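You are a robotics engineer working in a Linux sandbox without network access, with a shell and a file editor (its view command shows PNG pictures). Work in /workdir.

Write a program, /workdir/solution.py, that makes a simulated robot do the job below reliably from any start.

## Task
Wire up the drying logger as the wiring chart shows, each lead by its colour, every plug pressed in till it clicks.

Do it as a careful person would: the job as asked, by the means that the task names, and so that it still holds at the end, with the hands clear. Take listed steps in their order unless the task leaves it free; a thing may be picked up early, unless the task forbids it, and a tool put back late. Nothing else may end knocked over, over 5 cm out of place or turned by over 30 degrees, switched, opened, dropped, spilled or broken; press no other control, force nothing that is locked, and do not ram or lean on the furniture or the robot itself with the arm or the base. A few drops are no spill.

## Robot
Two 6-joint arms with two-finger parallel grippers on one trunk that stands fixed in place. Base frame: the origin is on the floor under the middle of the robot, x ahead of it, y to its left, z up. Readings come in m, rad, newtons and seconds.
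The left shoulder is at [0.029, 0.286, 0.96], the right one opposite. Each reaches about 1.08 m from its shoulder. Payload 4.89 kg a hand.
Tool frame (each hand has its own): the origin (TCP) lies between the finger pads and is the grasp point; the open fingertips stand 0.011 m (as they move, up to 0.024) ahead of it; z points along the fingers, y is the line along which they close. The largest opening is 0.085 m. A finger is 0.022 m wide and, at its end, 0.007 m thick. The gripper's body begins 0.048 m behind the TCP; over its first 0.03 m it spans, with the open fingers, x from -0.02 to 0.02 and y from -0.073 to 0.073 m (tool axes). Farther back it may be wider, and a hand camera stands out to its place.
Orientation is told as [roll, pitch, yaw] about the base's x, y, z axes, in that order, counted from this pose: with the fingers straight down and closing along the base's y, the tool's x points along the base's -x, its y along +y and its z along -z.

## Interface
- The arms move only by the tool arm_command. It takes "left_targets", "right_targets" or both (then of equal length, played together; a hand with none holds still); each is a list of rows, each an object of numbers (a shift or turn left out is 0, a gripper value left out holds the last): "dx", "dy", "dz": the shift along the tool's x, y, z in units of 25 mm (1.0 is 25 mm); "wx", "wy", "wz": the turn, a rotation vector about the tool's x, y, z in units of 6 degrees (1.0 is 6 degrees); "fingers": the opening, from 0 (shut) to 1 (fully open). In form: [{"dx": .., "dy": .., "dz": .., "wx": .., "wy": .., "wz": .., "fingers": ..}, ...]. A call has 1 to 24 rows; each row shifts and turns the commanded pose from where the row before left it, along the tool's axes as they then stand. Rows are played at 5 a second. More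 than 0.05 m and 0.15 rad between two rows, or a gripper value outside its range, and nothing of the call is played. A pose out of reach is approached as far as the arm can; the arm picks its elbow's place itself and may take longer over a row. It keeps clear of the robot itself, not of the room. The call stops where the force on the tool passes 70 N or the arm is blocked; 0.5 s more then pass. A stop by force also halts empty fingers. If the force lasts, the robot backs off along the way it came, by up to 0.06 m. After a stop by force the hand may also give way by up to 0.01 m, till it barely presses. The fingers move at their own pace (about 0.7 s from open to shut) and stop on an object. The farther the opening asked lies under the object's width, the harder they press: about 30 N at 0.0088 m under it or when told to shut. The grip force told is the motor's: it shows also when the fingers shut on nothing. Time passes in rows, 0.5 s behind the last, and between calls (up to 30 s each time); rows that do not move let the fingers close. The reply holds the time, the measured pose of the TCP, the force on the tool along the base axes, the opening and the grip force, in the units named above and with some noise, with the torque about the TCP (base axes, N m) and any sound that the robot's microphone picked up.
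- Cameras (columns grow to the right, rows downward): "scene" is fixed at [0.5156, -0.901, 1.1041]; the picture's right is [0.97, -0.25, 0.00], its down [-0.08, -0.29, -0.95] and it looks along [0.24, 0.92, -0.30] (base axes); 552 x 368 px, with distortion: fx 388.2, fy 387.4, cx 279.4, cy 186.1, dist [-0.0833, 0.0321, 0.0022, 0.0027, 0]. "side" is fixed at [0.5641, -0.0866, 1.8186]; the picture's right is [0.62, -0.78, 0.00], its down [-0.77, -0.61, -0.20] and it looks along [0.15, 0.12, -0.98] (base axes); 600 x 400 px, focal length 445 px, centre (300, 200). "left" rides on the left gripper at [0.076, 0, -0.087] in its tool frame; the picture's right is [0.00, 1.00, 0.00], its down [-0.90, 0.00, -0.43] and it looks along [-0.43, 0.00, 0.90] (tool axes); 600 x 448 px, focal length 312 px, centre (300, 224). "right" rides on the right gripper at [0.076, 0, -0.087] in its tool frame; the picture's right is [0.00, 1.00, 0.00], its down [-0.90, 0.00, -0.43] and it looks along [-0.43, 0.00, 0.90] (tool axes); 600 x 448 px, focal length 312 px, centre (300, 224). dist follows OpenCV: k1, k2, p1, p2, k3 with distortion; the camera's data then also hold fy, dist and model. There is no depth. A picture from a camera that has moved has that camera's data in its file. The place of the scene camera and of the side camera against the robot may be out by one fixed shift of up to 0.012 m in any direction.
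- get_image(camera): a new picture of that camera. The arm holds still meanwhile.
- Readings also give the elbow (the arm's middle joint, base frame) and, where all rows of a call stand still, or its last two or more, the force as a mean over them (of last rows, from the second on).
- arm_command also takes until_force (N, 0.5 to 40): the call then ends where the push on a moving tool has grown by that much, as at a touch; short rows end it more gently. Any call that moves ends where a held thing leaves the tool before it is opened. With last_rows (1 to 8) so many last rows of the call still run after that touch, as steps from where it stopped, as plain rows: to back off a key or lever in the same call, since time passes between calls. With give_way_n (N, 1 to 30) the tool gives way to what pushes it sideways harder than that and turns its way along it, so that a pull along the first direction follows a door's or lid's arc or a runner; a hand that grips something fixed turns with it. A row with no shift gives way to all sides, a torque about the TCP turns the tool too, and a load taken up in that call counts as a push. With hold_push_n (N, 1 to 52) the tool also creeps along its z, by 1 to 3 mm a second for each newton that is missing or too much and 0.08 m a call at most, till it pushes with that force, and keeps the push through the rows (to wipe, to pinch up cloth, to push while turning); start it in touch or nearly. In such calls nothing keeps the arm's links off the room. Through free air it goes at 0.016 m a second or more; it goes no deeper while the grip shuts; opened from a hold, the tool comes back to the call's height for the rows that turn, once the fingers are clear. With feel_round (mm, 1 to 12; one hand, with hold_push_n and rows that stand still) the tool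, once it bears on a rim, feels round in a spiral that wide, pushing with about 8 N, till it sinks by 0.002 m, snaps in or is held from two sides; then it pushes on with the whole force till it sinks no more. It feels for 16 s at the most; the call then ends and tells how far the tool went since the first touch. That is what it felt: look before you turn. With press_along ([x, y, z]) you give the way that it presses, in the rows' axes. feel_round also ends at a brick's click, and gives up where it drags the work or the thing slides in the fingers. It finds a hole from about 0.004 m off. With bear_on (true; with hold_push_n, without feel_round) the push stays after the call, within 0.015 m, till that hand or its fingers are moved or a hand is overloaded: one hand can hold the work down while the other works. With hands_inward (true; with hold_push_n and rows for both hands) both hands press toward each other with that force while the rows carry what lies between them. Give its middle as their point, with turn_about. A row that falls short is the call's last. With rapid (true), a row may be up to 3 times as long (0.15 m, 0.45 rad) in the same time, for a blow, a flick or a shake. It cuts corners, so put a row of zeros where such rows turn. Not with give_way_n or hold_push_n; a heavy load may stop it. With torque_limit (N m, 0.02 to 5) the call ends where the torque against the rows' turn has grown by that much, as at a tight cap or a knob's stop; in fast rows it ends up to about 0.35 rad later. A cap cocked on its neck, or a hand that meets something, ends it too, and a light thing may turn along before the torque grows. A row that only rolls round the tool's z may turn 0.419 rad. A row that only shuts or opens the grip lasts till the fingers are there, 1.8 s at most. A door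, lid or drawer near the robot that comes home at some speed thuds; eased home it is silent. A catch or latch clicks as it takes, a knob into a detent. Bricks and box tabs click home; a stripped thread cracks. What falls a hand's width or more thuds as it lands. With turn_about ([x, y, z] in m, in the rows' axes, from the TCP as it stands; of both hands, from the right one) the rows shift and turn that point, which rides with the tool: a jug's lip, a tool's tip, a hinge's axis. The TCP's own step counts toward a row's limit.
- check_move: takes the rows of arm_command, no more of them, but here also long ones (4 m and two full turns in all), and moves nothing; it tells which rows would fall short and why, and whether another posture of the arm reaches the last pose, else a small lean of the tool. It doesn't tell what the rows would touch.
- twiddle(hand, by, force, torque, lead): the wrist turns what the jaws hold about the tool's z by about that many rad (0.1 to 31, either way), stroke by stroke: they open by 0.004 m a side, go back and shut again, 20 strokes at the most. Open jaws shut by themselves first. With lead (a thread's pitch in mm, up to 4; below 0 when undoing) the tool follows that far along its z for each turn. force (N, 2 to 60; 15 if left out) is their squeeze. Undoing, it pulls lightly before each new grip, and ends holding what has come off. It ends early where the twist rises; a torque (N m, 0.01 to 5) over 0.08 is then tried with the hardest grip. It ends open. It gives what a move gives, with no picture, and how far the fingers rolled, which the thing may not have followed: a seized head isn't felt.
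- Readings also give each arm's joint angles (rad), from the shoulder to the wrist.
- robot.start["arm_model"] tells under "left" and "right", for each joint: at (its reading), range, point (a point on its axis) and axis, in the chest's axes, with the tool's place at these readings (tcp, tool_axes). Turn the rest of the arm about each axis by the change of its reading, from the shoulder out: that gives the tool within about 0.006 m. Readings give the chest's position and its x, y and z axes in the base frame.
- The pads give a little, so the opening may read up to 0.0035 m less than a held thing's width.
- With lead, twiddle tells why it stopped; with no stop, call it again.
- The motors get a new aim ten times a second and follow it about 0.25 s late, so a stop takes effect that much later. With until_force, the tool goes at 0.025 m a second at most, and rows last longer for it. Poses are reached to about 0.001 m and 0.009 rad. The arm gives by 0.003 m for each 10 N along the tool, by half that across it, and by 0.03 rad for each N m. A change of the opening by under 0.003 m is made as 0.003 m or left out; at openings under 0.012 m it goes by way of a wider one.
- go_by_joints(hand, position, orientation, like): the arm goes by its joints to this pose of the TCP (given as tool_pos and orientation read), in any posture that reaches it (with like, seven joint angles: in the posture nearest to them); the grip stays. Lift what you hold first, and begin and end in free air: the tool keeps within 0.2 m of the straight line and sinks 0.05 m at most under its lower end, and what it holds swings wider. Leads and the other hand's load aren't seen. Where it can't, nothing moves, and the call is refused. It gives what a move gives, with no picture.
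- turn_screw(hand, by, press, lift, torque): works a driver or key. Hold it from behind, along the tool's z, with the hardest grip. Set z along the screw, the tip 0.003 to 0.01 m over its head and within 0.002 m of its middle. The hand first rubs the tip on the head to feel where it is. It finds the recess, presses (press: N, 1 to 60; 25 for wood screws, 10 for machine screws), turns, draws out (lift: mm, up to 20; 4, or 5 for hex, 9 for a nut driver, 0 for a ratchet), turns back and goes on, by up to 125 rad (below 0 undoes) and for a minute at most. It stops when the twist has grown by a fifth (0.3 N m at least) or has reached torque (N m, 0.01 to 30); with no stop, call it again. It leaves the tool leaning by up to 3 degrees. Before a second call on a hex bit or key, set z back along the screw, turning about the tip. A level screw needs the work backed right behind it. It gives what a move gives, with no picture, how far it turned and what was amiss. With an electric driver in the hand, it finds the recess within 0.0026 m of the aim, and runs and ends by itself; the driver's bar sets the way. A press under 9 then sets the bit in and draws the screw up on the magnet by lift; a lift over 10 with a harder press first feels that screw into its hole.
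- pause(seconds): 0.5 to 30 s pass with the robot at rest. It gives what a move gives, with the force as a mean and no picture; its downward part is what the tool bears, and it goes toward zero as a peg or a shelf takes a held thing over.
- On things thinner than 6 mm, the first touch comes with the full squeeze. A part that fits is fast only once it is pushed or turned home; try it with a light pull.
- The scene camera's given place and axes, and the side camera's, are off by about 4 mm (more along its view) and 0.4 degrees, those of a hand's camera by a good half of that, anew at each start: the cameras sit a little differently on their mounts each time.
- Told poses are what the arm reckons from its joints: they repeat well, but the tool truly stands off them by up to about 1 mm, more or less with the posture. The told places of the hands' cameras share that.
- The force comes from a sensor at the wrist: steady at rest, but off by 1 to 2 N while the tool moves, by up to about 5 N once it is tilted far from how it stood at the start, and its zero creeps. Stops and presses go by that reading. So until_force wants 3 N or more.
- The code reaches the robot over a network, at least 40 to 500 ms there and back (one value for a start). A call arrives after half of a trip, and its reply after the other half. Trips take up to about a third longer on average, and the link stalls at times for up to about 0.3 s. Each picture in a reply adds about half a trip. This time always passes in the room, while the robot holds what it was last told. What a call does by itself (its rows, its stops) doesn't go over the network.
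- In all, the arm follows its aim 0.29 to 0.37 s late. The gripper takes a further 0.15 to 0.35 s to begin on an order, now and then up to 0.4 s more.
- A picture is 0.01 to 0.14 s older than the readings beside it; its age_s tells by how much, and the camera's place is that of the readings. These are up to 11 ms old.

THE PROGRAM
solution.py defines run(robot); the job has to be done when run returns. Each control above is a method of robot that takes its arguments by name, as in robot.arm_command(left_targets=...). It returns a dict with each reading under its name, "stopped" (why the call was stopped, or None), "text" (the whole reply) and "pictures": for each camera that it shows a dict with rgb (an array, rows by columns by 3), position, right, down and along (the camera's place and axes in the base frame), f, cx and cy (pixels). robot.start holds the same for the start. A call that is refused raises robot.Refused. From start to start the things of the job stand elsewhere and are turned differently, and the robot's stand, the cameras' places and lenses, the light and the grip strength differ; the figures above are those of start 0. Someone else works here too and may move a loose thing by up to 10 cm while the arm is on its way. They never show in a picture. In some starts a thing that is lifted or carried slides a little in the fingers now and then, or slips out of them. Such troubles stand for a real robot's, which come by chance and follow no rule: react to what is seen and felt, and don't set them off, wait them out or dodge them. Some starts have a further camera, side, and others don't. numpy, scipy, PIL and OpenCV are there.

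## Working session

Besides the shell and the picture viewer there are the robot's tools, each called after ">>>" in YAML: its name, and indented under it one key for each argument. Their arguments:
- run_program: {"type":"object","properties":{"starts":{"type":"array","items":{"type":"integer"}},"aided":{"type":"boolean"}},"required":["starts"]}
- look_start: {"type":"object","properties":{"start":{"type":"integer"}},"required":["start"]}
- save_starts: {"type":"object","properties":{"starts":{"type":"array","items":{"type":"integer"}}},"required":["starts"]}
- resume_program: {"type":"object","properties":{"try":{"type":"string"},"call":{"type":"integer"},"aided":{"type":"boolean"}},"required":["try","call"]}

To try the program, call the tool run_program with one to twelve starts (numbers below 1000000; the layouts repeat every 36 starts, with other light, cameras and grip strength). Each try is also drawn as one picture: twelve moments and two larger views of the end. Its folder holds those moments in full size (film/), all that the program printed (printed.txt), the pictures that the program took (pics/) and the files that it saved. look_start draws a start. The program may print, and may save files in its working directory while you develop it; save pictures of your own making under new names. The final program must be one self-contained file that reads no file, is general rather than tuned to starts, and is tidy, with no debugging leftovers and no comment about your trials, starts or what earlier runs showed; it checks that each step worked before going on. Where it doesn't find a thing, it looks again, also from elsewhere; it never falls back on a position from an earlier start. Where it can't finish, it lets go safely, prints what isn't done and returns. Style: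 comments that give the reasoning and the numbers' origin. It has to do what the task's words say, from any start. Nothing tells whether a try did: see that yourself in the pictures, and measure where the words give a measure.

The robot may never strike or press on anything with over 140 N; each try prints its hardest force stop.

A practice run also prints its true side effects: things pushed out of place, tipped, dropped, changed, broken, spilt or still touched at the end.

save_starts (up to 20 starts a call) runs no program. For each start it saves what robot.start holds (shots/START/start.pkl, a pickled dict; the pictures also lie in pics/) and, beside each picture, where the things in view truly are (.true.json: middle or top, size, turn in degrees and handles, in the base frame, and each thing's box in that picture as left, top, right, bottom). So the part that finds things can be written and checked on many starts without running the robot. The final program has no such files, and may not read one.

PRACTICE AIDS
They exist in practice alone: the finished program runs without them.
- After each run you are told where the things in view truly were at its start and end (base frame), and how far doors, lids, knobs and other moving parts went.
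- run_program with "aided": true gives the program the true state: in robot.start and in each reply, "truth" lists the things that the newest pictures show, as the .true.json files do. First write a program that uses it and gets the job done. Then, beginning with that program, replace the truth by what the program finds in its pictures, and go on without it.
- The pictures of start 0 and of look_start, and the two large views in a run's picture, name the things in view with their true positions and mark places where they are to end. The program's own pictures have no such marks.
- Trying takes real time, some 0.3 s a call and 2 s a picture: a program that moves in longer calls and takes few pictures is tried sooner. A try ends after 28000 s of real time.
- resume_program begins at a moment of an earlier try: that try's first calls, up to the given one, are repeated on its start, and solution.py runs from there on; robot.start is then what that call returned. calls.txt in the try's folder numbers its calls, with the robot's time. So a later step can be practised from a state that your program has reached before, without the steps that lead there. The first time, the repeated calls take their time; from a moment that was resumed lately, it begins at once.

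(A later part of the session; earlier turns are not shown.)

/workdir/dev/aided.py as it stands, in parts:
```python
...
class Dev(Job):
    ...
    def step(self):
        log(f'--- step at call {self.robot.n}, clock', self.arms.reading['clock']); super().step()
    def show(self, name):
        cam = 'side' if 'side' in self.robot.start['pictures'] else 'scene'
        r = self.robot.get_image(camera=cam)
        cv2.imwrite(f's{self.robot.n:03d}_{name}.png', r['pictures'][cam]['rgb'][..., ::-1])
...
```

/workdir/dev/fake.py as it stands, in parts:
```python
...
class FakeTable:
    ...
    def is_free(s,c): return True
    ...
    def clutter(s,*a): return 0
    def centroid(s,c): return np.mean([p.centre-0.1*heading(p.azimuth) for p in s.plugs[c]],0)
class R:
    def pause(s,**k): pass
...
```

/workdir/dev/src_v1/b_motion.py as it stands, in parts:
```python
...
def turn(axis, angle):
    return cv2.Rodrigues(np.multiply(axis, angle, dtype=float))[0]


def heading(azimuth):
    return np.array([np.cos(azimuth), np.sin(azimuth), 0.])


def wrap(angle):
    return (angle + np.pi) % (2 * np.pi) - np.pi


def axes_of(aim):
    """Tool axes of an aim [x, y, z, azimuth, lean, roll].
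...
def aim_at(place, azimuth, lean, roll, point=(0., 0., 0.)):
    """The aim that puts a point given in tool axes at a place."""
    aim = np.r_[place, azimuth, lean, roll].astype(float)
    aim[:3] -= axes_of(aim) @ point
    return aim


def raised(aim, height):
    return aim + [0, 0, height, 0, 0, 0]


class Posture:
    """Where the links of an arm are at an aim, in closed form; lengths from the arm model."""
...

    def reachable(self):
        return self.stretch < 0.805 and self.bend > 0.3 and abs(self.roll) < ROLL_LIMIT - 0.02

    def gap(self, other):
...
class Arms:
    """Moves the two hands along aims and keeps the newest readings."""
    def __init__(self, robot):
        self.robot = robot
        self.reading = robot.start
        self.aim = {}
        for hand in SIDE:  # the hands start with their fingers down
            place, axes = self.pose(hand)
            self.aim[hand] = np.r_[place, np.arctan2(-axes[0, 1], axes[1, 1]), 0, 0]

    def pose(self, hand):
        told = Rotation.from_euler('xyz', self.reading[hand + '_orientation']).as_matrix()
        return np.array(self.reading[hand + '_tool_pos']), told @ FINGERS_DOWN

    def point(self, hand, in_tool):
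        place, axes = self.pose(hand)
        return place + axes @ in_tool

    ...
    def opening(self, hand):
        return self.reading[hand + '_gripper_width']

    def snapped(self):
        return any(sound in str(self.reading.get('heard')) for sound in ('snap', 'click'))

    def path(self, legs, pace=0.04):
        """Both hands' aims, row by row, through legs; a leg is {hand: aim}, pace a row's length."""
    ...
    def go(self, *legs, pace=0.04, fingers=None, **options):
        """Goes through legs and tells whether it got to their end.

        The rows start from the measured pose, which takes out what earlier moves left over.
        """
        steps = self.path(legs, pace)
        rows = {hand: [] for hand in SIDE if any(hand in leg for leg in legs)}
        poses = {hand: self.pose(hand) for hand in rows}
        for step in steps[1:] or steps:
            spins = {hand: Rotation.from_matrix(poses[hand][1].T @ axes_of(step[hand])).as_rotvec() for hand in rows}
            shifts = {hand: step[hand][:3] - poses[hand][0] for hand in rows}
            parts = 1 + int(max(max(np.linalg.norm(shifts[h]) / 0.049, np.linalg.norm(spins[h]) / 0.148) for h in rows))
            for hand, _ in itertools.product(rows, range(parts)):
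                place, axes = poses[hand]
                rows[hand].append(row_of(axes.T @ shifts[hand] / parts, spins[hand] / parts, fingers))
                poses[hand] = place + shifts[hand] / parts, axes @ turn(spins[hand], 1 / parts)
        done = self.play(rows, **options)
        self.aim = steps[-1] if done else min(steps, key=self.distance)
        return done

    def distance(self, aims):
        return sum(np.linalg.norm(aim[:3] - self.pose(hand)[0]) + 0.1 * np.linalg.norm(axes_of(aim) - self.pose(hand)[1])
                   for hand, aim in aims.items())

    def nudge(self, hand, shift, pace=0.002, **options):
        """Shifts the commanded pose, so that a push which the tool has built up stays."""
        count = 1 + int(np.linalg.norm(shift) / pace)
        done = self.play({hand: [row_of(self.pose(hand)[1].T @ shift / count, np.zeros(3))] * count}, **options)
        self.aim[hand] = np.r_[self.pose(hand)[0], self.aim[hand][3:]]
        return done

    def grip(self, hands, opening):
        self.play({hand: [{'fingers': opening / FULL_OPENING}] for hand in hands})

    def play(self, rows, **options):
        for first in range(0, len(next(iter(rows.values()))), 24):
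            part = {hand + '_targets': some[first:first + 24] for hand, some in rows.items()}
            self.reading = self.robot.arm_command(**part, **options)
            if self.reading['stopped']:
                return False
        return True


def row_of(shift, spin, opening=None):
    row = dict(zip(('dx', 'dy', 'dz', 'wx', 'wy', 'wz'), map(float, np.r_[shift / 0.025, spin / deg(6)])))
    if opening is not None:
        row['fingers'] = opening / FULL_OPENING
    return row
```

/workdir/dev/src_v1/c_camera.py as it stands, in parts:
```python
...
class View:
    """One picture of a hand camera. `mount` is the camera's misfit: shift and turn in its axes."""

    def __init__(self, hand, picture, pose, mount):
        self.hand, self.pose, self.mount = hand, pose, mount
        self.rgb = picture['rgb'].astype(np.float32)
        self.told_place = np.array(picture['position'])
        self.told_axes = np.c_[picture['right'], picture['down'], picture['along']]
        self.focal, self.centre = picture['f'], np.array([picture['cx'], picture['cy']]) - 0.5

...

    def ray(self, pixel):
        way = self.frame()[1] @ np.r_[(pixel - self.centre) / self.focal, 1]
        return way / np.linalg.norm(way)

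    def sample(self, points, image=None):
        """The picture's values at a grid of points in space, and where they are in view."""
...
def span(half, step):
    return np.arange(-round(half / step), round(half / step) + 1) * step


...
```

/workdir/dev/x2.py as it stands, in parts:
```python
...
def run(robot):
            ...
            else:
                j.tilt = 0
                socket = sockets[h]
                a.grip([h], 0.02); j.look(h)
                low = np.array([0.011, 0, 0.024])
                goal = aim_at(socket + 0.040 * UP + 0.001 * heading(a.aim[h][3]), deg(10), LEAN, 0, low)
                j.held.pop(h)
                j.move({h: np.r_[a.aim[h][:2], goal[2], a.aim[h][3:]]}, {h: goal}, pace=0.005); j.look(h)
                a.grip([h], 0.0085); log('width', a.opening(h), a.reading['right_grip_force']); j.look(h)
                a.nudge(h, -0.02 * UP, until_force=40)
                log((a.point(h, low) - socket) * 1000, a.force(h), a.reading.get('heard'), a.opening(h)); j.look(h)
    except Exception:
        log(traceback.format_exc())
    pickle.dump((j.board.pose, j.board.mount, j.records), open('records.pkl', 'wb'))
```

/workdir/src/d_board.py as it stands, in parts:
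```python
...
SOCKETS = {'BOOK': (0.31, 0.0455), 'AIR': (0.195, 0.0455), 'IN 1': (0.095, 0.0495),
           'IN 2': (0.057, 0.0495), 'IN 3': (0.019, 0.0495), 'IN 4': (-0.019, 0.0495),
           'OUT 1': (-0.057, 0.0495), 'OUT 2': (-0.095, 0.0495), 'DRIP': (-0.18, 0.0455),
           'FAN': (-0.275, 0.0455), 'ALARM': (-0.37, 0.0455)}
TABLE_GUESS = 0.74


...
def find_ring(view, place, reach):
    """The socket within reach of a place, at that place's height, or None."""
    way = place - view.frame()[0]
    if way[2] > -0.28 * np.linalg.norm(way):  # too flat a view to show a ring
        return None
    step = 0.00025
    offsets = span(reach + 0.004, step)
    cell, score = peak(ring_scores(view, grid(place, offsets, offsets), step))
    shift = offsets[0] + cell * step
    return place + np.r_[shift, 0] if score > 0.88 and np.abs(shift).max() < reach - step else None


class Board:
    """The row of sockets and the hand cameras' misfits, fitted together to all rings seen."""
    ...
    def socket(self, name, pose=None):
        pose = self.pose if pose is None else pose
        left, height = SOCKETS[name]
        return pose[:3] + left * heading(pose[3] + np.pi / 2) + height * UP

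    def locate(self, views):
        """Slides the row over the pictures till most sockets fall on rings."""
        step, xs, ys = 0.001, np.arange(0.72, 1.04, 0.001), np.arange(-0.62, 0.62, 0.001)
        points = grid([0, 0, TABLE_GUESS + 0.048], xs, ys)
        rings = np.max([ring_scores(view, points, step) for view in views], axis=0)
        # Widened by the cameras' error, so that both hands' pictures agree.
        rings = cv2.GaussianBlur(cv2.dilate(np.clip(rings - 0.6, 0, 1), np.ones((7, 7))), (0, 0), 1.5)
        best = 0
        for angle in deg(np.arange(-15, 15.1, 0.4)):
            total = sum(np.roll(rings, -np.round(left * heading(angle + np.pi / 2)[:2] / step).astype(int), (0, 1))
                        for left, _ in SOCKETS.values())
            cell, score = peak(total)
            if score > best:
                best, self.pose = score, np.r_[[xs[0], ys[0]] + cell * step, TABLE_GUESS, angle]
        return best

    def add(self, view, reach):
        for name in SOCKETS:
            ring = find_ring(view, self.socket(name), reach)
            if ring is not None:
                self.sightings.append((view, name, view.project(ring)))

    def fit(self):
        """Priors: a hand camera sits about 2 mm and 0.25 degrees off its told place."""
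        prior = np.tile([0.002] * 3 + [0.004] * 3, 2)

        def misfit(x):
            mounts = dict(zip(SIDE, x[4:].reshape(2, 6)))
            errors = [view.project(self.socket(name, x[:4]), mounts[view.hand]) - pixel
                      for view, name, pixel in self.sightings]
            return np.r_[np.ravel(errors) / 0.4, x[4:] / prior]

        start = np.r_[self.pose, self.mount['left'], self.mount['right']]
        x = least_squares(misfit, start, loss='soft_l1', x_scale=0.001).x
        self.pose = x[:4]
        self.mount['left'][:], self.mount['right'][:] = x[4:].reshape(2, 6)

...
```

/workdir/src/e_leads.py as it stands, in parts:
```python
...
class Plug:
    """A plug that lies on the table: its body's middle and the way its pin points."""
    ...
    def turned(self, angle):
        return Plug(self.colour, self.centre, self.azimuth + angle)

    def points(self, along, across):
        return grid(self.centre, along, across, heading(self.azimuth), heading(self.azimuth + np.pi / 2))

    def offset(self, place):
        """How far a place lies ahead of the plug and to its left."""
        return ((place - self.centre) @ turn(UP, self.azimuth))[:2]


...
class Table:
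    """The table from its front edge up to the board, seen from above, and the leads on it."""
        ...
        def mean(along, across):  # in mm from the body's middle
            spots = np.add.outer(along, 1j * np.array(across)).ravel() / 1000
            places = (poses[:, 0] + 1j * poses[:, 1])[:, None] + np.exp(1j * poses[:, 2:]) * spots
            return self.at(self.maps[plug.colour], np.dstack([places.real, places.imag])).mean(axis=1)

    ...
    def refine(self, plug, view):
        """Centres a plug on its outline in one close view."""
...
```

```bash
cd /workdir && grep -h -i "shoulder" runs/015_start*/log.txt | cut -c1-150; grep -n -A22 "def press_home" runs/015_start38/solution.py | head -40
```

```text
  SHOULDER right [ 0.9  0.2 32.4] [-0.7 -1.7 22.2] 0.0076 None
  SHOULDER left [ 1.8 -0.8 26.6] [-1.7  0.2 17.8] 0.0072 snap
  SHOULDER left [ 0.6 -0.7 27. ] [-0.2  1.2 13.5] 0.0072 snap
  SHOULDER right [ 1.5  0.  27.4] [ 0.4 -0.1 19.9] 0.0076 snap
  SHOULDER left [ 1.1  0.  26.4] [ 0.6  0.5 15.4] 0.012 snap
  SHOULDER right [ 1.1 -0.1 27.3] [-5.6 -2.2 19.5] 0.0135 snap
  SHOULDER left [ 0.8 -0.6 18.2] [ 1.5 -0.9  5.6] 0.0129 None
  SHOULDER right [ 1.1 -0.3 27.1] [-3.1 -3.1 18.4] 0.0087 snap
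  SHOULDER right [ 1.1  0.8 31. ] [-5.6 -0.4 20.7] 0.0073 None
  SHOULDER left [ 0.9  0.  30.2] [-6.1  4.2 26.6] 0.0077 None
  SHOULDER left [ 1.6 -0.2 28. ] [-2.4  2.3 14.3] 0.0077 snap
  SHOULDER right [ 6.   0.9 18.2] [-2.1  1.5 15.9] 0.0128 snap
882:    def press_home(self, hand, socket):
883-        """Presses an entered plug in till it clicks, and lets go of it."""
884-        arms = self.arms
885-        clicked = False
886-        for force in (22, 36):
887-            room = (arms.point(hand, HEEL) - socket)[2] - 0.001
888-            if not clicked and room > 0.001 and not self.test_shoulder:
889-                self.push(hand, socket, self.depth(hand, socket) + room + 0.0002 * force, force, 0.002)
890-                clicked = arms.snapped()
891-        self.let_go([hand])
892-        if not clicked or self.test_shoulder:
893-            # The pads slide on the body: bear on its shoulder instead, with the fingers round the boot.
894-            above = aim_at(socket + 0.04 * UP + 0.001 * heading(arms.aim[hand][3]), *arms.aim[hand][3:], HEEL)
895-            self.move({hand: np.r_[arms.aim[hand][:2], above[2:]]}, {hand: above}, pace=0.005)
896-            arms.grip([hand], 0.0085)
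897-            arms.nudge(hand, -0.022 * UP, until_force=40)
898-            clicked = arms.snapped() or clicked
899-            log('  SHOULDER', hand, np.round((arms.point(hand, HEEL) - socket) * 1000, 1), arms.force(hand), arms.opening(hand), arms.reading.get('heard'))
900-            self.move({hand: above}, pace=0.005)
901-            arms.grip([hand], PICK_OPENING)
902-        return clicked
903-
904-    def back_off(self, hands):
```

```bash
cd /workdir && rm -rf dev/src_v2 && cp -r src dev/src_v2 && cat > src/a_head.py <<'E'
"""Wires up the drying logger: five leads, ten plugs.

The hand cameras find the row of sockets and the leads. Each hand takes one plug of a lead, so the
cord never drags. The fingers lean by 45 degrees as they grip; half a turn of the wrist then swings
the pin from level to straight down. The pin is felt into its hole and pressed till it clicks.
Plugs that lie crowded, crossed or out of reach are first moved to a better place.

Lengths are in metres, angles in radians, forces in newtons, places in the base frame.
"""
import itertools

import cv2
import numpy as np
from scipy import ndimage
from scipy.optimize import least_squares
from scipy.spatial.transform import Rotation

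SIDE = {'left': 1, 'right': -1}
OTHER = {'left': 'right', 'right': 'left'}
UP = np.array([0., 0., 1.])
deg = np.radians


class Trouble(Exception):
    """A step did not work."""

E
python - <<'E'
p='/workdir/src/b_motion.py'; s=open(p).read()
s=s.replace("""        self.aim = {}
        for hand in SIDE:""","""        self.clicks = 0
        self.sprung = {hand: np.zeros(3) for hand in SIDE}  # how far the commanded pose is ahead in a push
        self.aim = {}
        for hand in SIDE:""")
s=s.replace('''    def snapped(self):
        return any(sound in str(self.reading.get('heard')) for sound in ('snap', 'click'))

''','')
s=s.replace("""        poses = {hand: self.pose(hand) for hand in rows}
""","""        poses = {hand: (self.pose(hand)[0] + self.sprung[hand], self.pose(hand)[1]) for hand in rows}
""")
s=s.replace("""            parts = 1 + int(max(max(np.linalg.norm(shifts[h]) / 0.049, np.linalg.norm(spins[h]) / 0.148) for h in rows))
""","""            # A row may hold 0.05 m and 0.15 rad at the most.
            parts = 1 + int(max(max(np.linalg.norm(shifts[h]) / 0.049, np.linalg.norm(spins[h]) / 0.148) for h in rows))
""")
s=s.replace("""        self.aim = steps[-1] if done else min(steps, key=self.distance)
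""","""        self.aim = steps[-1] if done else min(steps, key=self.distance)
        self.sprung.update({hand: np.zeros(3) for hand in rows})
""")
s=s.replace("""        count = 1 + int(np.linalg.norm(shift) / pace)
        done = self.play({hand: [row_of(self.pose(hand)[1].T @ shift / count, np.zeros(3))] * count}, **options)
        self.aim[hand] = np.r_[self.pose(hand)[0], self.aim[hand][3:]]
""","""        count = 1 + int(np.linalg.norm(shift) / pace)
        place, axes = self.pose(hand)
        done = self.play({hand: [row_of(axes.T @ shift / count, np.zeros(3))] * count}, **options)
        self.aim[hand] = np.r_[self.pose(hand)[0], self.aim[hand][3:]]
        # After a stop by force the hand gives way, and the commanded pose with it.
        self.sprung[hand] = place + self.sprung[hand] + shift - self.pose(hand)[0] if done else np.zeros(3)
""")
s=s.replace("""            self.reading = self.robot.arm_command(**part, **options)
""","""            try:
                self.reading = self.robot.arm_command(**part, **options)
            except self.robot.Refused as refusal:
                raise Trouble(f'a move was refused: {refusal}') from refusal
            self.clicks += any(sound in str(self.reading.get('heard')) for sound in ('snap', 'click'))
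""")
s=s.replace("""    def reachable(self):
        return""","""    def reachable(self):
        \"\"\"Short of the full stretch of 0.817 m, off the wrist's singularity and within the roll's range.\"\"\"
        return""")
s=s.replace("""    def distance(self, aims):
""","""    def distance(self, aims):
        \"\"\"How far the hands stand from some aims; a turn counts with a lever of 0.1 m.\"\"\"
""")
open(p,'w').write(s)

p='/workdir/src/d_board.py'; s=open(p).read()
s=s.replace("TABLE_GUESS = 0.74\n","TABLE_GUESS = 0.74  # a common table height; the fit to the rings corrects it\n")
s=s.replace("""    return place + np.r_[shift, 0] if score > 0.88""","""    # The score is a correlation, near 1 for a ring; lettering and edges stay under 0.88.
    return place + np.r_[shift, 0] if score > 0.88""")
s=s.replace('''        """Slides the row over the pictures till most sockets fall on rings."""
''','''        """Slides the row over the pictures till most sockets fall on rings; gives the share that does."""
''')
s=s.replace("cv2.dilate(np.clip(rings - 0.6, 0, 1), np.ones((7, 7)))","cv2.dilate(np.clip((rings - 0.6) / 0.4, 0, 1), np.ones((7, 7)))")
s=s.replace("        return best\n","        return best / len(SOCKETS)\n")
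s=s.replace("""    def add(self, view, reach):
""","""    def add(self, view, reach):
        \"\"\"Notes the rings that a picture shows within reach of the sockets' supposed places.\"\"\"
""")
s=s.replace('''"""Priors: a hand camera sits about 2 mm and 0.25 degrees off its told place."""''','''"""A ring is read to 0.4 pixels; a hand camera sits about 2 mm and 0.25 degrees off its told place."""''')
open(p,'w').write(s)
E
cat > src/g_job.py <<'E'


# ---------------------------------------------------------------- the job

# The wiring chart behind the logger: each lead's two sockets, by the hand that serves them.
CHART = {'green': {'left': 'BOOK', 'right': 'IN 1'}, 'blue': {'left': 'AIR', 'right': 'IN 4'},
         'white': {'left': 'IN 3', 'right': 'DRIP'}, 'yellow': {'left': 'OUT 1', 'right': 'FAN'},
         'red': {'left': 'OUT 2', 'right': 'ALARM'}}
ROW_MIDDLE = -0.022  # to the left of the logger's middle; the robot stands about in front of it
LEAN = deg(45)
PIN = np.array([np.sin(LEAN), 0., np.cos(LEAN)])  # the way a held plug points, in tool axes
# Points of the fingers in tool axes: they are 22 mm wide and, nearly shut, end 24 mm ahead of the TCP.
FINGERTIP = np.array([0., 0., 0.0235])
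CORNER = np.array([-0.011, 0., 0.0235])  # lowest while a plug is picked up
HEEL = np.array([0.011, 0., 0.024])  # lowest while it is plugged in
GRIP_BACK = 0.008  # the grip is on the body's rear half, so that the fingers stay above the socket
GRIPPED = (-0.014, -0.002)  # the stretch of a plug beside which the fingers come down
PICK_OPENING = 0.024  # 5 mm of play on either side of a plug
PIN_LENGTH = 0.014
SAFE = 0.2  # height of travel over the table; the board's parts are 12 cm high at the most
HANG = 0.45  # held this high by one plug, a lead of 0.38 m hangs free
ROUNDS = 30  # five leads, and ample turns for tidying and second tries


class Job:
    def __init__(self, robot):
        self.robot, self.arms, self.board = robot, Arms(robot), Board()
        self.table = None
        self.held = {}  # by hand: the tip of its plug in tool axes
        self.taken_at = {}  # by hand: the aim at which it gripped
        self.entered = set()  # the hands whose pin is in a hole
        self.plugged, self.clicked = set(), set()  # sockets
        self.tries, self.mishaps = dict.fromkeys(COLOURS, 0), dict.fromkeys(COLOURS, 0)

    def open_sockets(self, colour):
        return {hand: name for hand, name in CHART[colour].items() if name not in self.plugged}

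    # ---- moving

    def fits_room(self, posture):
        """Whether an arm reaches and stays off the table, the board's parts and the shelves at the sides."""
        x, y, z = (posture.centres[1:] - self.board.pose[:3]).T
        r = posture.radii[1:]
        shelves = (x + r > -0.42) & (np.abs(y - ROW_MIDDLE) + r > 0.58)
        table = (x + r > -0.3) & (z - r < 0.002)
        parts = (x + r > 0.03) & (z - r < 0.12)
        return posture.reachable() and not (shelves | table | parts).any()

    def can(self, hand, *aims):
        return all(self.fits_room(Posture(hand, aim)) for aim in aims)

    def move(self, *legs, **options):
        if not self.arms.go(*legs, **options):
            raise Trouble(f"a move was stopped: {self.arms.reading['stopped']}")
        self.check_grips()

    def check_grips(self):
        for hand in self.held:
            if not self.holds_plug(hand):
                raise Trouble(f'the {hand} hand has lost its plug')

    def holds_plug(self, hand):
        return 0.0105 < self.arms.opening(hand) < 0.0145  # the body is 13 mm wide, the boot under 9

    def travel(self, goals, **options):
        """Goes up, across and down: both hands at once where they keep 2 cm apart, else in turn."""
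        def legs(hands):
            up, across = ({h: raised(aims[h], max(self.board.table + SAFE - aims[h][2], 0)) for h in hands}
                          for aims in (self.arms.aim, goals))
            return [up, across, {h: goals[h] for h in hands}]

        def gap(route):
            steps = self.arms.path(route)[1:]
            return min([0.02] + [Posture('left', s['left']).gap(Posture('right', s['right'])) for s in steps])

        route = legs(goals)
        if gap(route) < 0.02:
            in_turn = [[leg for hand in order for leg in legs([hand])] for order in itertools.permutations(goals)]
            route = max([route] + in_turn, key=gap)
            if gap(route) < 0:
                raise Trouble("the arms are in each other's way")
        self.move(*route, **options)

    def mirrored(self, ahead, aside, height, azimuth=0, lean=0, roll=0):
        """Aims for both hands, given for the left one from the row's middle; angles in degrees."""
        return {hand: np.r_[self.board.pose[:3] + [ahead, ROW_MIDDLE + aside * s, height],
                            deg([azimuth * s, lean, roll * s])] for hand, s in SIDE.items()}

    def parking(self):
        """High and to the side, where an arm leaves the whole table to the other."""
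        return self.mirrored(-0.11, 0.42, 0.45, 10, 20, 120)

    def make_way(self, goal, hand):
        """Takes one hand to a goal while the other goes out of its way."""
        self.travel({**self.parking(), hand: goal}, fingers=PICK_OPENING)

    # ---- looking

    def look(self, hand):
        picture = self.robot.get_image(camera=hand)['pictures'][hand]
        return View(hand, picture, self.board.mount[hand])

    def look_from(self, *legs):
        self.move(*legs, fingers=PICK_OPENING)
        return [self.look(hand) for hand in SIDE]

    def survey(self):
        """Finds the row of sockets from above, then measures it and the cameras from all working postures."""
        views = []
        for lookouts in ([(0.73, 0.22, 1.05), (0.83, 0.28, 0.93)], [(0.8, 0.14, 0.98), (0.8, 0.36, 0.98)],
                         [(0.7, 0.3, 0.98), (0.87, 0.18, 1.)]):
            for x, y, z in lookouts:
                views += self.look_from({hand: np.array([x, y * s, z, 0, 0, 0]) for hand, s in SIDE.items()})
            if self.board.locate(views) > 0.45:
                break
        else:
            raise Trouble('the sockets were not found')
        views += self.look_from(self.mirrored(-0.085, 0.13, 0.19, -20, 25))
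        views += self.look_from(self.mirrored(-0.085, 0.16, 0.13, 0, 45))
        views += self.look_from(self.mirrored(-0.125, 0.2, 0.21, 0, 45), self.mirrored(-0.125, 0.2, 0.21, 5, 45, 180),
                                self.mirrored(-0.085, 0.14, 0.11, 0, 45, 180))
        for view in views:
            self.board.add(view, 0.009)
        if len({name for _, name, _ in self.board.sightings}) < 8:
            raise Trouble('too few sockets were seen')
        self.board.fit()
        log('board', self.board.pose, 'score', self.board.locate.__func__(copy.copy(self.board), views[:4]), len(self.board.sightings), len({name for _, name, _ in self.board.sightings}))

    def overview(self):
        """Maps the table, from further places till all loose plugs are seen; checks the plugged ones too."""
        views = []
        for ahead, aside in ((-0.165, 0.22), (-0.11, 0.33), (-0.13, 0.13), (-0.21, 0.38), (-0.22, 0.15)):
            self.travel(self.mirrored(ahead, aside, 0.29), fingers=PICK_OPENING)
            views += [self.look(hand) for hand in SIDE]
            empty = {name for name in self.plugged for view in views[-2:]
                     if find_ring(view, self.board.socket(name), 0.002) is not None}
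            if empty: log('EMPTY', empty)
            self.plugged -= empty
            self.clicked -= empty
            loose = [colour for colour in COLOURS if self.open_sockets(colour)]
            self.table = Table(views, self.board, loose)
            if all(len(self.table.plugs[colour]) >= len(self.open_sockets(colour)) for colour in loose):
                return

    def sight(self, hand, plug, reach):
        """Finds a plug again from close by, since it may have been moved; gives it and the table there."""
        view = self.look(hand)
        table = Table([view], self.board, [plug.colour])
        for seen in sorted(table.plugs[plug.colour], key=lambda p: np.linalg.norm(p.centre - plug.centre)):
            if np.linalg.norm(seen.centre - plug.centre) < reach:
                table.refine(seen, view)
                return seen, table
        raise Trouble(f'a {plug.colour} plug is not where it was')

    # ---- planning grips

    def slant_aim(self, hand, plug):
        """The grip for plugging in: from behind, the camera on top, the fingers' corner on the table."""
        corner = np.r_[plug.centre[:2], self.board.table] - GRIP_BACK * heading(plug.azimuth)
        return aim_at(corner, plug.azimuth, LEAN, np.pi * SIDE[hand], CORNER)

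    def slant_grip(self, hand, plug, slack=6):
        """That grip, or None; it may be some degrees off, since closing pads align a plug."""
        for off in sorted(range(-slack, slack + 1, 2), key=abs):
            aim = self.slant_aim(hand, plug.turned(deg(off)))
            if self.can(hand, aim, raised(aim, 0.07)):
                return aim
        return None

    def top_grip(self, hand, plug, goal):
        """Aims that take a plug from straight above and put it down at a goal, or None."""
        options = []
        for flip in range(-2, 3):
            aims = [aim_at(np.r_[p.centre[:2], self.board.table + 0.001], 0, 0,
                           flip * np.pi - plug.azimuth - wrap(p.azimuth - plug.azimuth), FINGERTIP)
                    for p in (plug, goal)]
            if all(self.can(hand, aim, raised(aim, 0.07)) for aim in aims):
                options.append(aims)
        return min(options, key=lambda aims: abs(aims[0][5]) + abs(aims[1][5]), default=None)

    def mover(self, plug, goal):
        """The hand that can shift a plug to a goal, the nearer one first, or None."""
        hands = sorted(SIDE, key=lambda hand: -SIDE[hand] * (plug.centre[1] + goal.centre[1]))
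        return next((hand for hand in hands if self.top_grip(hand, plug, goal)), None)

    def better_place(self, hand, plug, partner):
        """The nearest clear place where a hand takes a plug with ease, on its side of the partner."""
        options = []
        for ahead, aside, azimuth in itertools.product(np.arange(-0.18, -0.08, 0.02), span(0.3, 0.02),
                                                       deg(span(30, 10))):
            goal = Plug(plug.colour, [self.board.pose[0] + ahead, plug.centre[1] + aside, plug.centre[2]], azimuth)
            way = goal.centre - partner
            # Room for a finger between the two plugs, and slack in the cord.
            if way[1] * SIDE[hand] > 0.045 and np.linalg.norm(way) < 0.24:
                effort = np.linalg.norm(goal.centre - plug.centre) / 0.1 + abs(wrap(azimuth - plug.azimuth)) / deg(60)
                options.append((effort + self.table.clutter(goal, 0.027) / 20, goal))
        for _, goal in sorted(options, key=lambda option: option[0]):
            # The springy cord may turn the plug by a dozen degrees once it is let go.
            easy = all(self.slant_grip(hand, goal.turned(deg(off)), 0) is not None for off in (-12, 12))
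            if easy and self.mover(plug, goal):
                return goal
        return None

    def free_places(self, colour):
        """Where a lead is laid down: its left and its right plug, in easy reach of both hands."""
        def pair(y):
            return {hand: Plug(colour, self.board.pose[:3] + [-0.12, ROW_MIDDLE + y + 0.085 * s, AXIS_HEIGHT], 0)
                    for hand, s in SIDE.items()}

        def cost(y):
            return sum(self.table.clutter(plug, 0.04) for plug in pair(y).values()) + 300 * abs(y)

        return pair(min(span(0.12, 0.02), key=cost))

    # ---- picking up and putting down

    def close(self, hand, tip):
        self.arms.grip([hand], 0)
        log('  grip', self.arms.opening(hand), self.arms.reading[hand + '_grip_force'])
        if not self.holds_plug(hand):
            self.arms.grip([hand], PICK_OPENING)
            raise Trouble(f'the {hand} hand missed its plug')
        self.held[hand], self.taken_at[hand] = tip, self.arms.aim[hand]

    def let_go(self, hands):
        self.arms.grip(hands, PICK_OPENING)
        for hand in hands:
            self.held.pop(hand, None)
            self.entered.discard(hand)

    def set_down(self, aims, *legs):
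        """Goes through legs, lowers the hands till they touch or reach their aims, and lets go."""
        self.move(*legs, {hand: raised(aim, 0.018) for hand, aim in aims.items()}, pace=0.02)
        for hand, aim in aims.items():
            self.arms.go({hand: raised(aim, 0.001)}, pace=0.003, until_force=5)
        self.let_go(list(aims))
        self.move({hand: raised(aim, 0.07) for hand, aim in aims.items()}, pace=0.02)

    def take_from_above(self, hand, plug, goal):
        """Grips a plug from straight above; gives the aim that puts it down at the goal."""
        take, put = self.top_grip(hand, plug, goal)
        # The camera rides 76 mm along the tool's x; from here it sees the plug clear of the fingers.
        self.make_way(raised(take, 0.08) - np.r_[0.035 * axes_of(take)[:, 0], 0, 0, 0], hand)
        plug, table = self.sight(hand, plug, 0.02)
        # The grip goes off centre where that keeps the fingers, 7 mm thick, off the plug's neighbours.
        aside = min(span(0.004, 0.002), key=lambda aside: 1000 * abs(aside) + sum(
            table.crowding(plug, (-0.011, 0.011), (aside + edge, aside + edge + 0.009)) for edge in (-0.02, 0.011)))
        plug.centre += aside * heading(plug.azimuth + np.pi / 2)
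        take, put = self.top_grip(hand, plug, goal) or (take, put)
        self.move({hand: raised(take, 0.018)}, pace=0.025)
        self.arms.go({hand: take}, pace=0.002, until_force=6)
        log('  top grip', aside, 'height', self.arms.point(hand, FINGERTIP)[2] - self.board.table)
        self.close(hand, FINGERTIP)
        return put

    def shift(self, plug, goal):
        """Moves one plug to a goal, just high enough to pass over the others."""
        hand = self.mover(plug, goal)
        log('shift', hand, plug, '->', goal)
        put = self.take_from_above(hand, plug, goal)
        self.set_down({hand: put}, {hand: raised(self.arms.aim[hand], 0.025)}, {hand: raised(put, 0.025)})

    def lay_out(self, hand, put, side):
        """Lifts a lead by one plug till it hangs free and lays it down as a U, the pins ahead."""
        def at(ahead, aside, height):
            return {hand: put + [ahead, -side * aside, height, 0, 0, 0]}

        now = self.arms.aim[hand]
        self.move({hand: raised(now, self.board.table + HANG - now[2])}, at(0.05, 0.11, HANG), pace=0.025)
        self.robot.pause(seconds=1.5)  # lets the swinging die down
        # The free plug lands first; the hand then traces the U while it sinks by the cord's length.
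        self.set_down({hand: put}, at(0.04, 0.11, 0.40), at(-0.05, 0.11, 0.33), at(-0.13, 0.11, 0.24),
                      at(-0.13, 0, 0.14))

    def pull_free(self, plug):
        """Draws a tangled lead out by one plug and lays it down afresh."""
        side = 'left' if plug.offset(self.table.centroid(plug.colour))[1] < 0 else 'right'
        goal = self.free_places(plug.colour)[side]
        hand = self.mover(plug, goal)
        log('pull free', hand, plug, side)
        if hand is None:
            raise Trouble(f'a {plug.colour} plug is out of reach')
        self.lay_out(hand, self.take_from_above(hand, plug, goal), SIDE[side])

    def close_up(self, hand, plug):
        """The aim from which a hand looks at a plug: a feasible slant, drawn back and up."""
        aim = self.slant_grip(hand, plug, 90)
        if aim is None:
            raise Trouble(f'a {plug.colour} plug is out of reach')
        return raised(aim, 0.06) - np.r_[0.07 * heading(aim[3]), 0, 0, 0]

    def pick(self, hand, plug, table):
        """Takes a plug in the slanting grip and lifts it off the table."""
        arms = self.arms
        aim = self.slant_grip(hand, plug)
        if aim is None or table.crowding(plug, GRIPPED) > 30:
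            raise Trouble(f'a {plug.colour} plug lies badly')
        self.move({hand: raised(aim, 0.02)}, pace=0.025)
        # The pads need all of the plug's small height, so the fingers feel for the table first.
        arms.go({hand: raised(aim, 0.004)}, pace=0.004, until_force=6)
        arms.nudge(hand, -0.009 * UP, pace=0.001, until_force=4)
        log('pick', hand, plug, 'floor %.1f' % (1000 * (arms.point(hand, CORNER)[2] - self.board.table)))
        floor = np.clip(arms.point(hand, CORNER)[2], self.board.table - 0.0015, self.board.table + 0.0015)
        arms.go({hand: raised(aim, floor - self.board.table + 0.0006)})
        place, axes = arms.pose(hand)
        middle = axes.T @ (np.r_[plug.centre[:2], floor + AXIS_HEIGHT] - place) * [1, 0, 1]  # the pads centre it
        self.close(hand, middle + TIP * PIN)
        self.move({hand: raised(aim, 0.03)}, pace=0.012)

    def make_room(self, hand, plug, aims, apart):
        """Moves the hand that holds a plug so that the other has room for its aims; tells if it moved."""
        s, now = SIDE[hand], self.arms.aim[hand]
        postures = [Posture(OTHER[hand], raised(aim, height)) for aim in aims for height in (0, 0.06, 0.12, 0.18)]
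        corner = now[:3] + axes_of(now) @ CORNER
        options = [] if apart else [(0, now)]
        for dx, dy, azimuth, roll in itertools.product((-0.04, 0, 0.04), np.arange(0, 0.25, 0.02), deg(span(45, 15)),
                                                       deg([180, 160, 140])):
            place = np.r_[corner[:2] + [dx, dy * s], self.board.table + 0.035]
            # Within the cord's length and short of the board; turning the hand disturbs the lead least.
            if apart < np.linalg.norm(place - plug.centre) < 0.31 and place[0] < self.board.pose[0] - 0.07:
                cost = np.hypot(dx, dy) / 0.1 + 0.25 * abs(azimuth - now[3]) + 0.15 * (np.pi - roll) + 0.01
                options.append((cost, aim_at(place, azimuth, LEAN, roll * s, CORNER)))
        for cost, aim in sorted(options, key=lambda option: option[0]):
            posture = Posture(hand, aim)
            # A move drags the other plug a little, so it is made with room to spare.
            if self.fits_room(posture) and all(posture.gap(p) > (0.035 if cost else 0.012) for p in postures):
                if cost:
                    log('make room', hand, np.round(aim - now, 2))
                    self.move({hand: aim}, pace=0.015)
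                return cost > 0
        raise Trouble('the hands have no room side by side')

    def take_first(self, hand, plug):
        self.make_way(self.close_up(hand, plug), hand)
        self.pick(hand, *self.sight(hand, plug, 0.02))

    def take_second(self, hand, plug):
        """Takes a lead's other plug, looking at it again whenever the first hand has moved."""
        first, table = OTHER[hand], None
        for _ in range(8):
            # Pulling the first plug aside turns the second one's pin outward, which suits its hand.
            turned_in = table and self.slant_grip(hand, plug) is None and plug.azimuth * SIDE[hand] < 0
            apart = np.linalg.norm(self.arms.point(first, CORNER) - plug.centre) + 0.03 if turned_in else 0
            watch = self.close_up(hand, plug)
            moved = self.make_room(first, plug, [watch, self.slant_grip(hand, plug, 90)], apart)
            if table and not moved:
                self.pick(hand, plug, table)
                return
            (self.move if table else self.travel)({hand: watch})
            plug, table = self.sight(hand, plug, 0.08)
        raise Trouble('the hands have no room side by side')

    # ---- plugging in

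    def lifted(self, hands):
        return {hand: np.r_[self.arms.aim[hand][:2], self.board.table + SAFE, self.arms.aim[hand][3:]]
                for hand in hands}

    def turning_aims(self, hands, middle):
        """Aims before and after the wrists' half turn: apart for the cameras, yet the cord slack."""
        return [{hand: aims[hand] + [0, middle - self.board.pose[1] - ROW_MIDDLE, 0, 0, 0, 0] for hand in hands}
                for aims in (self.mirrored(-0.12, 0.12, SAFE, 0, 45, 140), self.mirrored(-0.1, 0.14, SAFE, -10, 45))]

    def over(self, hand, place):
        """The aim that holds the pin upright, its tip at a place; the wrists turn outward to keep apart."""
        return aim_at(place, deg(-10) * SIDE[hand], LEAN, 0, self.held[hand])

    def carry(self, colour):
        """Brings the held plugs over their sockets; gives the sockets' places as seen from there."""
        sockets = {hand: self.board.socket(name) for hand, name in CHART[colour].items()}
        middle = np.mean([socket[1] for socket in sockets.values()])
        self.move(self.lifted(self.held), *self.turning_aims(self.held, middle), pace=0.025)
        self.move({hand: self.over(hand, sockets[hand] + 0.08 * UP) for hand in self.held}, pace=0.025)
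        for hand in self.held:
            ring = find_ring(self.look(hand), sockets[hand], 0.003)
            log('ring', hand, None if ring is None else np.round((ring - sockets[hand]) * 1000, 1))
            if ring is not None:  # a cord may hide it; then the survey's place holds
                sockets[hand] = ring
        self.move({hand: self.over(hand, sockets[hand] + 0.02 * UP) for hand in self.held}, pace=0.02)
        return sockets

    def depth(self, hand, socket):
        return (socket - self.arms.point(hand, self.held[hand]))[2]

    def push(self, hand, socket, depth, force, pace=0.001):
        """Pushes a plug down, to a depth or a force at the most; gives the depth reached."""
        self.arms.nudge(hand, (self.depth(hand, socket) - depth) * UP, pace=pace, until_force=force)
        log('  push', hand, force, np.round((self.arms.point(hand, self.held[hand]) - socket) * 1000, 1), self.arms.force(hand)[2], self.arms.reading.get('heard') or '')
        self.check_grips()
        return self.depth(hand, socket)

    def enter(self, hand, socket):
        """Feels a pin 6 mm deep into its hole."""
        frame = turn(UP, self.arms.aim[hand][3])
        # A touch beside the hole tells how far the plug really stands out of the fingers.
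        self.move({hand: self.over(hand, socket + frame @ [0, 0.004, 0.014])}, pace=0.02)
        self.held[hand] = self.held[hand] - self.push(hand, socket, 0.012, 5, 0.0015) * PIN
        # The hole catches a pin 1.5 mm off. The pads fix it sideways, so most tries lie fore and aft.
        for ahead, aside in [(0, 0), (-2, 0), (2, 0), (-4, 0), (4, 0), (0, 2), (0, -2), (-6, 0), (6, 0), (-8, 0), (8, 0)]:
            clear = raised(self.arms.aim[hand], max(self.depth(hand, socket) + 0.003, 0))
            self.move({hand: clear}, {hand: self.over(hand, socket + frame @ [ahead, aside, 3] / 1000)}, pace=0.004)
            depth = self.push(hand, socket, 0.01, 5)
            # A plug that leans jams in the hole's mouth, but it turns easily between the pads: after two
            # firmer pushes the hand goes one way, then the other, till the plug stands upright and sinks.
            for way in np.array([0] * 2 + [1] * 9 + [-1] * 16) * (-1 if ahead > 0 else 1):
                if not 0.0008 < depth < 0.006:
                    break
                if way:
                    log('  rock', way)
                    self.arms.nudge(hand, 0.002 * way * frame[:, 0], until_force=10)
                depth = self.push(hand, socket, 0.011, 11)
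            if depth >= 0.006:
                self.entered.add(hand)
                return
        raise Trouble('a plug did not find its hole')

    def bear_down(self, hand, clicks, travel):
        """Pushes down in steps till one step past the click, or by a travel; gives the greatest force.

        The arm yields by 1 mm to 1.7 N, so a step adds 10 N at the most and five reach the 45 N
        that a tight plug may want. The click can come 2 mm short of the seat, hence the last step.
        """
        arms, forces = self.arms, []
        lowest = arms.pose(hand)[0][2] - travel
        for step in range(5):
            last = arms.clicks > clicks and step > 0
            arms.nudge(hand, -0.006 * UP)
            forces.append(arms.force(hand)[2])
            log('  bear', hand, '%.1f' % (1000 * (arms.pose(hand)[0][2] - lowest)), forces[-1], arms.opening(hand), arms.reading.get('heard') or '')
            if last or arms.pose(hand)[0][2] < lowest:
                break
        return max(forces)

    def press_shoulder(self, hand, socket, clicks):
        """Presses on the top of a plug's body, 28 mm over the socket, with the fingers round the boot."""
        arms = self.arms
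        above = aim_at(socket + 0.04 * UP + 0.0005 * heading(arms.aim[hand][3]), *arms.aim[hand][3:], HEEL)
        self.move({hand: np.r_[arms.aim[hand][:2], above[2:]]}, {hand: above}, pace=0.005)
        arms.grip([hand], 0.0085)
        arms.nudge(hand, -0.016 * UP, until_force=5)
        log('  SHOULDER', hand, np.round((arms.point(hand, HEEL) - socket) * 1000, 1), arms.force(hand), arms.opening(hand))
        self.bear_down(hand, clicks, 0.012)
        arms.grip([hand], PICK_OPENING)

    def press_home(self, hand, socket):
        """Presses an entered plug in and lets go of it; tells whether it clicked."""
        arms, clicks = self.arms, self.arms.clicks
        start = arms.force(hand)[2]
        force = self.bear_down(hand, clicks, PIN_LENGTH + 0.002 - self.depth(hand, socket))
        if arms.clicks == clicks and force - start < 8:
            raise Trouble('a plug tipped over beside its hole')
        slid = self.depth(hand, socket) > PIN_LENGTH + 0.002
        self.let_go([hand])
        # The pads hold some 25 N by friction. Where they slid, the plug may not be home.
        for attempt in range(3):
            if arms.clicks == clicks or (slid and attempt == 0):
                self.press_shoulder(hand, socket, clicks)
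        return arms.clicks > clicks

    def back_off(self, hands):
        """Draws open fingers back along themselves, out from under the cords, then up."""
        if hands:
            back = {h: self.arms.aim[h] - np.r_[0.06 * axes_of(self.arms.aim[h])[:, 2], 0, 0, 0] for h in hands}
            self.move(back, pace=0.012)
            self.move({hand: aim + [-0.08, 0, 0.1, 0, 0, 0] for hand, aim in back.items()}, pace=0.025)

    def wire(self, plugs):
        """Plugs in the loose plugs of one lead, given as {hand: plug} in the order of picking."""
        colour = next(iter(plugs.values())).colour
        for take, (hand, plug) in zip((self.take_first, self.take_second), plugs.items()):
            take(hand, plug)
        sockets = self.carry(colour)
        # Both pins go in before either is pressed: till then the lead can still be laid down again.
        for hand in plugs:
            self.enter(hand, sockets[hand])
        try:
            for hand in plugs:
                if self.press_home(hand, sockets[hand]):
                    self.clicked.add(CHART[colour][hand])
                else: log('NO CLICK', hand)
                self.plugged.add(CHART[colour][hand])
        finally:
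            self.back_off([hand for hand in plugs if hand not in self.held])

    # ---- after a mishap

    def lay_down(self, colour, hands):
        """Puts a lead that some hands still hold back on the table, where it is easy to take again."""
        arms, places = self.arms, self.free_places(colour)
        up, hand = self.lifted(hands), hands[0]
        low = arms.aim[hand][2] < self.board.table + 0.07
        if len(hands) == 1:
            self.travel({OTHER[hand]: self.parking()[OTHER[hand]]})
        if len(hands) == 1 and (low or arms.aim[hand][4] == 0):  # it has hardly left its place
            self.set_down({hand: self.taken_at[hand]})
        elif len(hands) < len(self.open_sockets(colour)):  # the other plug dangles
            self.lay_out(hand, self.slant_aim(hand, places[hand]), SIDE[hand])
        else:
            middle = np.mean([self.board.socket(name)[1] for name in CHART[colour].values()])
            if len(hands) == 1:  # the other plug is home, and its cord is short
                places[hand].centre[1] = middle + 0.04 * SIDE[hand]
            ready, rolled = self.turning_aims(hands, middle)
            puts = {h: self.slant_aim(h, places[h]) for h in hands}
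            self.set_down(puts, up, *([rolled] if abs(up[hand][5]) < deg(90) else []), ready,
                          {h: put + [-0.1, 0, 0.15, 0, 0, 0] for h, put in puts.items()})

    def recover(self, colour):
        """Frees the hands without dropping anything."""
        arms = self.arms
        hands = [hand for hand in self.held if arms.opening(hand) > 0.003]  # a cord counts too
        entered = {hand: raised(arms.aim[hand], 0.03) for hand in self.entered}
        self.held, self.entered = {}, set()
        try:
            if entered:
                self.move(entered, pace=0.004)
            if hands:
                self.lay_down(colour, hands)
        except Trouble:
            log('LAST RESORT')
            for hand in hands:  # straight down, on whatever lies below
                arms.nudge(hand, (self.board.table - arms.point(hand, FINGERTIP)[2]) * UP, 0.005, until_force=5)
                self.let_go([hand])

    # ---- deciding

    def ends(self, colour):
        """A lead's loose plugs by hand; seen along its U, the left plug is the left hand's."""
        plugs, hands = self.table.plugs[colour], list(self.open_sockets(colour))
        if len(hands) == len(plugs) == 2:
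            chord, bulge = plugs[1].centre - plugs[0].centre, self.table.centroid(colour) - plugs[0].centre
            to_the_left = chord[1] if abs(chord[1]) > 0.04 else np.cross(chord, bulge)[2]
            plugs = plugs[::-1] if to_the_left > 0 else plugs
        return dict(zip(hands, plugs))

    def faults(self, colour):
        """How badly each loose plug of a lead lies for its hand, in the order of picking; 0 is well."""
        ends, mishaps = self.ends(colour), self.mishaps[colour]
        middle = np.mean([plug.centre[1] for plug in ends.values()])
        order = sorted(ends, key=lambda hand: SIDE[hand] * middle)  # the hand that has to reach across first
        if abs(middle) < 0.08 and (self.slant_grip(order[0], ends[order[0]], 2) is None or mishaps % 3 == 2):
            order.reverse()
        faults = {}
        for hand in order:
            plug = ends[hand]
            crowding = self.table.crowding(plug, GRIPPED)
            # As a rule only the first plug must be in reach as it lies; pulling on it turns the second.
            out_of_reach = self.slant_grip(hand, plug, 2 if hand == order[0] or mishaps else 60) is None
            # Of two crowded plugs, the less crowded is the easier to move away.
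            faults[hand] = ((crowding > 15) * (1 + 15 / (crowding + 1)) + out_of_reach
                            + max(abs(plug.azimuth) - deg(60), 0))
        return faults

    def crossings(self, colours):
        """Shifts that undo a crossing, the one nearest to the plugs first.

        The upper lead's plug goes over the lower one's plug and down on its other side.
        """
        legs = {plug: self.table.leg(plug) for colour in colours for plug in self.table.plugs[colour]}
        options = []
        for (upper, leg), (lower, lower_leg) in itertools.permutations(legs.items(), 2):
            misses = np.linalg.norm(leg - lower_leg[-1], axis=1)
            if upper.colour != lower.colour and misses.min() < 0.009:
                side = -np.sign(lower.offset(upper.centre)[1])
                places = lower.points(span(0.05, 0.01), side * np.arange(0.024, 0.045, 0.003)).reshape(-1, 3)
                goals = [Plug(upper.colour, place, lower.azimuth) for place in places
                         if place[0] < self.board.pose[0] - 0.07]
                # The plug keeps its distance from the crossing, so that the rest of its cord stays.
                length = np.linalg.norm(upper.centre - leg[misses.argmin()])
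                goals.sort(key=lambda goal: self.table.clutter(goal, 0.022) / 1000
                           + abs(np.linalg.norm(goal.centre - lower_leg[-1]) - length))
                if goals and self.mover(upper, goals[0]):
                    options.append((misses.argmin() + len(lower_leg), upper, goals[0]))
        return [option[1:] for option in sorted(options, key=lambda option: option[0])]

    def decide(self):
        """The next thing to do, as a colour and an action: wire a lead if one lies well, else tidy."""
        table = self.table
        whole = [colour for colour, plugs in table.plugs.items() if len(plugs) >= len(self.open_sockets(colour))]
        covered = [colour for colour in whole if len(self.open_sockets(colour)) == 2 and not table.is_free(colour)]
        faults = {colour: self.faults(colour) for colour in whole if colour not in covered}
        log('plugs', table.plugs, 'covered', covered, 'faults', {c: {h[0]: round(float(f), 1) for h, f in v.items()} for c, v in faults.items()})

        def urgency(colour):  # leads near the board go first, since wired cords come to hang over that strip
            return table.plugs[colour][0].centre[0] - any(faults[colour].values()) - 0.3 * self.tries[colour]

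        for colour in sorted(faults, key=urgency, reverse=True):
            ends, fault = self.ends(colour), faults[colour]
            if not any(fault.values()):
                return colour, lambda: self.wire({hand: ends[hand] for hand in fault})
            for hand in sorted((hand for hand in fault if fault[hand]), key=fault.get, reverse=True):
                other = OTHER[hand]
                partner = ends[other].centre if other in ends else self.board.socket(CHART[colour][other])
                goal = self.better_place(hand, ends[hand], partner)
                if goal:
                    return colour, lambda: self.shift(ends[hand], goal)
        for plug, goal in self.crossings(covered):
            if self.tries[plug.colour] < 3:
                return plug.colour, lambda: self.shift(plug, goal)
        plugs = [plug for colour, some in table.plugs.items() for plug in some if len(self.open_sockets(colour)) == 2]
        if not plugs:
            raise Trouble('no loose plug was found that a hand can take')
        plug = min(plugs, key=lambda p: table.crowding(p, (-0.012, 0.012)) + 40 * self.tries[p.colour])
        return plug.colour, lambda: self.pull_free(plug)

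    def do(self):
        """Looks afresh before every action, and once more when all is wired."""
        self.survey()
        idle = 0
        for _ in range(ROUNDS):
            colour = None
            try:
                self.overview()
                if not self.table.plugs:
                    break
                log(f'--- step at call {self.robot.n}, clock', self.arms.reading['clock'])
                colour, action = self.decide()
                self.tries[colour] += 1
                action()
            except Trouble as trouble:
                print(f'Trying again: {trouble}.')
                log('TROUBLE', colour, trouble); self.show('trouble')
                if colour:
                    self.mishaps[colour] += 1
                    self.recover(colour)
            idle = 0 if colour else idle + 1
            if idle == 3:
                break
        self.travel(self.parking())


def run(robot):
    job = Job(robot)
    try:
        job.do()
    except Trouble as trouble:
        print(f'Stopped: {trouble}.')
    missing = [f"the {colour} lead's plug in {name}" + (' did not click' if name in job.plugged else '')
               for colour, names in CHART.items() for name in names.values() if name not in job.clicked]
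    print('Not done: ' + '; '.join(missing) + '.' if missing else 'All ten plugs clicked home.')
E
python - <<'E'
p='/workdir/src/c_camera.py'; s=open(p).read()
s=s.replace("""    def __init__(self, hand, picture, pose, mount):
        self.hand, self.pose, self.mount = hand, pose, mount
""","""    def __init__(self, hand, picture, mount):
        self.hand, self.mount = hand, mount
""")
s=s.replace('''    def ray(self, pixel):
        way = self.frame()[1] @ np.r_[(pixel - self.centre) / self.focal, 1]
        return way / np.linalg.norm(way)

''','')
open(p,'w').write(s)
E
grep -n "\.ray(\|view\.pose\|View(" src/*.py dev/*.py | cut -c1-140
```

```text
src/g_job.py:101:        return View(hand, picture, self.board.mount[hand])
dev/data.py:9:        yield f.split('/')[-2], b, truth, [(tag, View(h, pic, pose, mount[h]), t) for tag, h, pic, pose, t in out]
dev/data.py:15:    return board, [(n, View(h, pic, pose, mount[h]), t, held) for n,h,pic,pose,t,held in recs]
dev/t_bias3.py:7:    cs.append((n,b,View(hand,pic,tp,mount),p))
dev/t_board.py:6:    return View(h,r['pictures'][h],None,B.mount[h])
```

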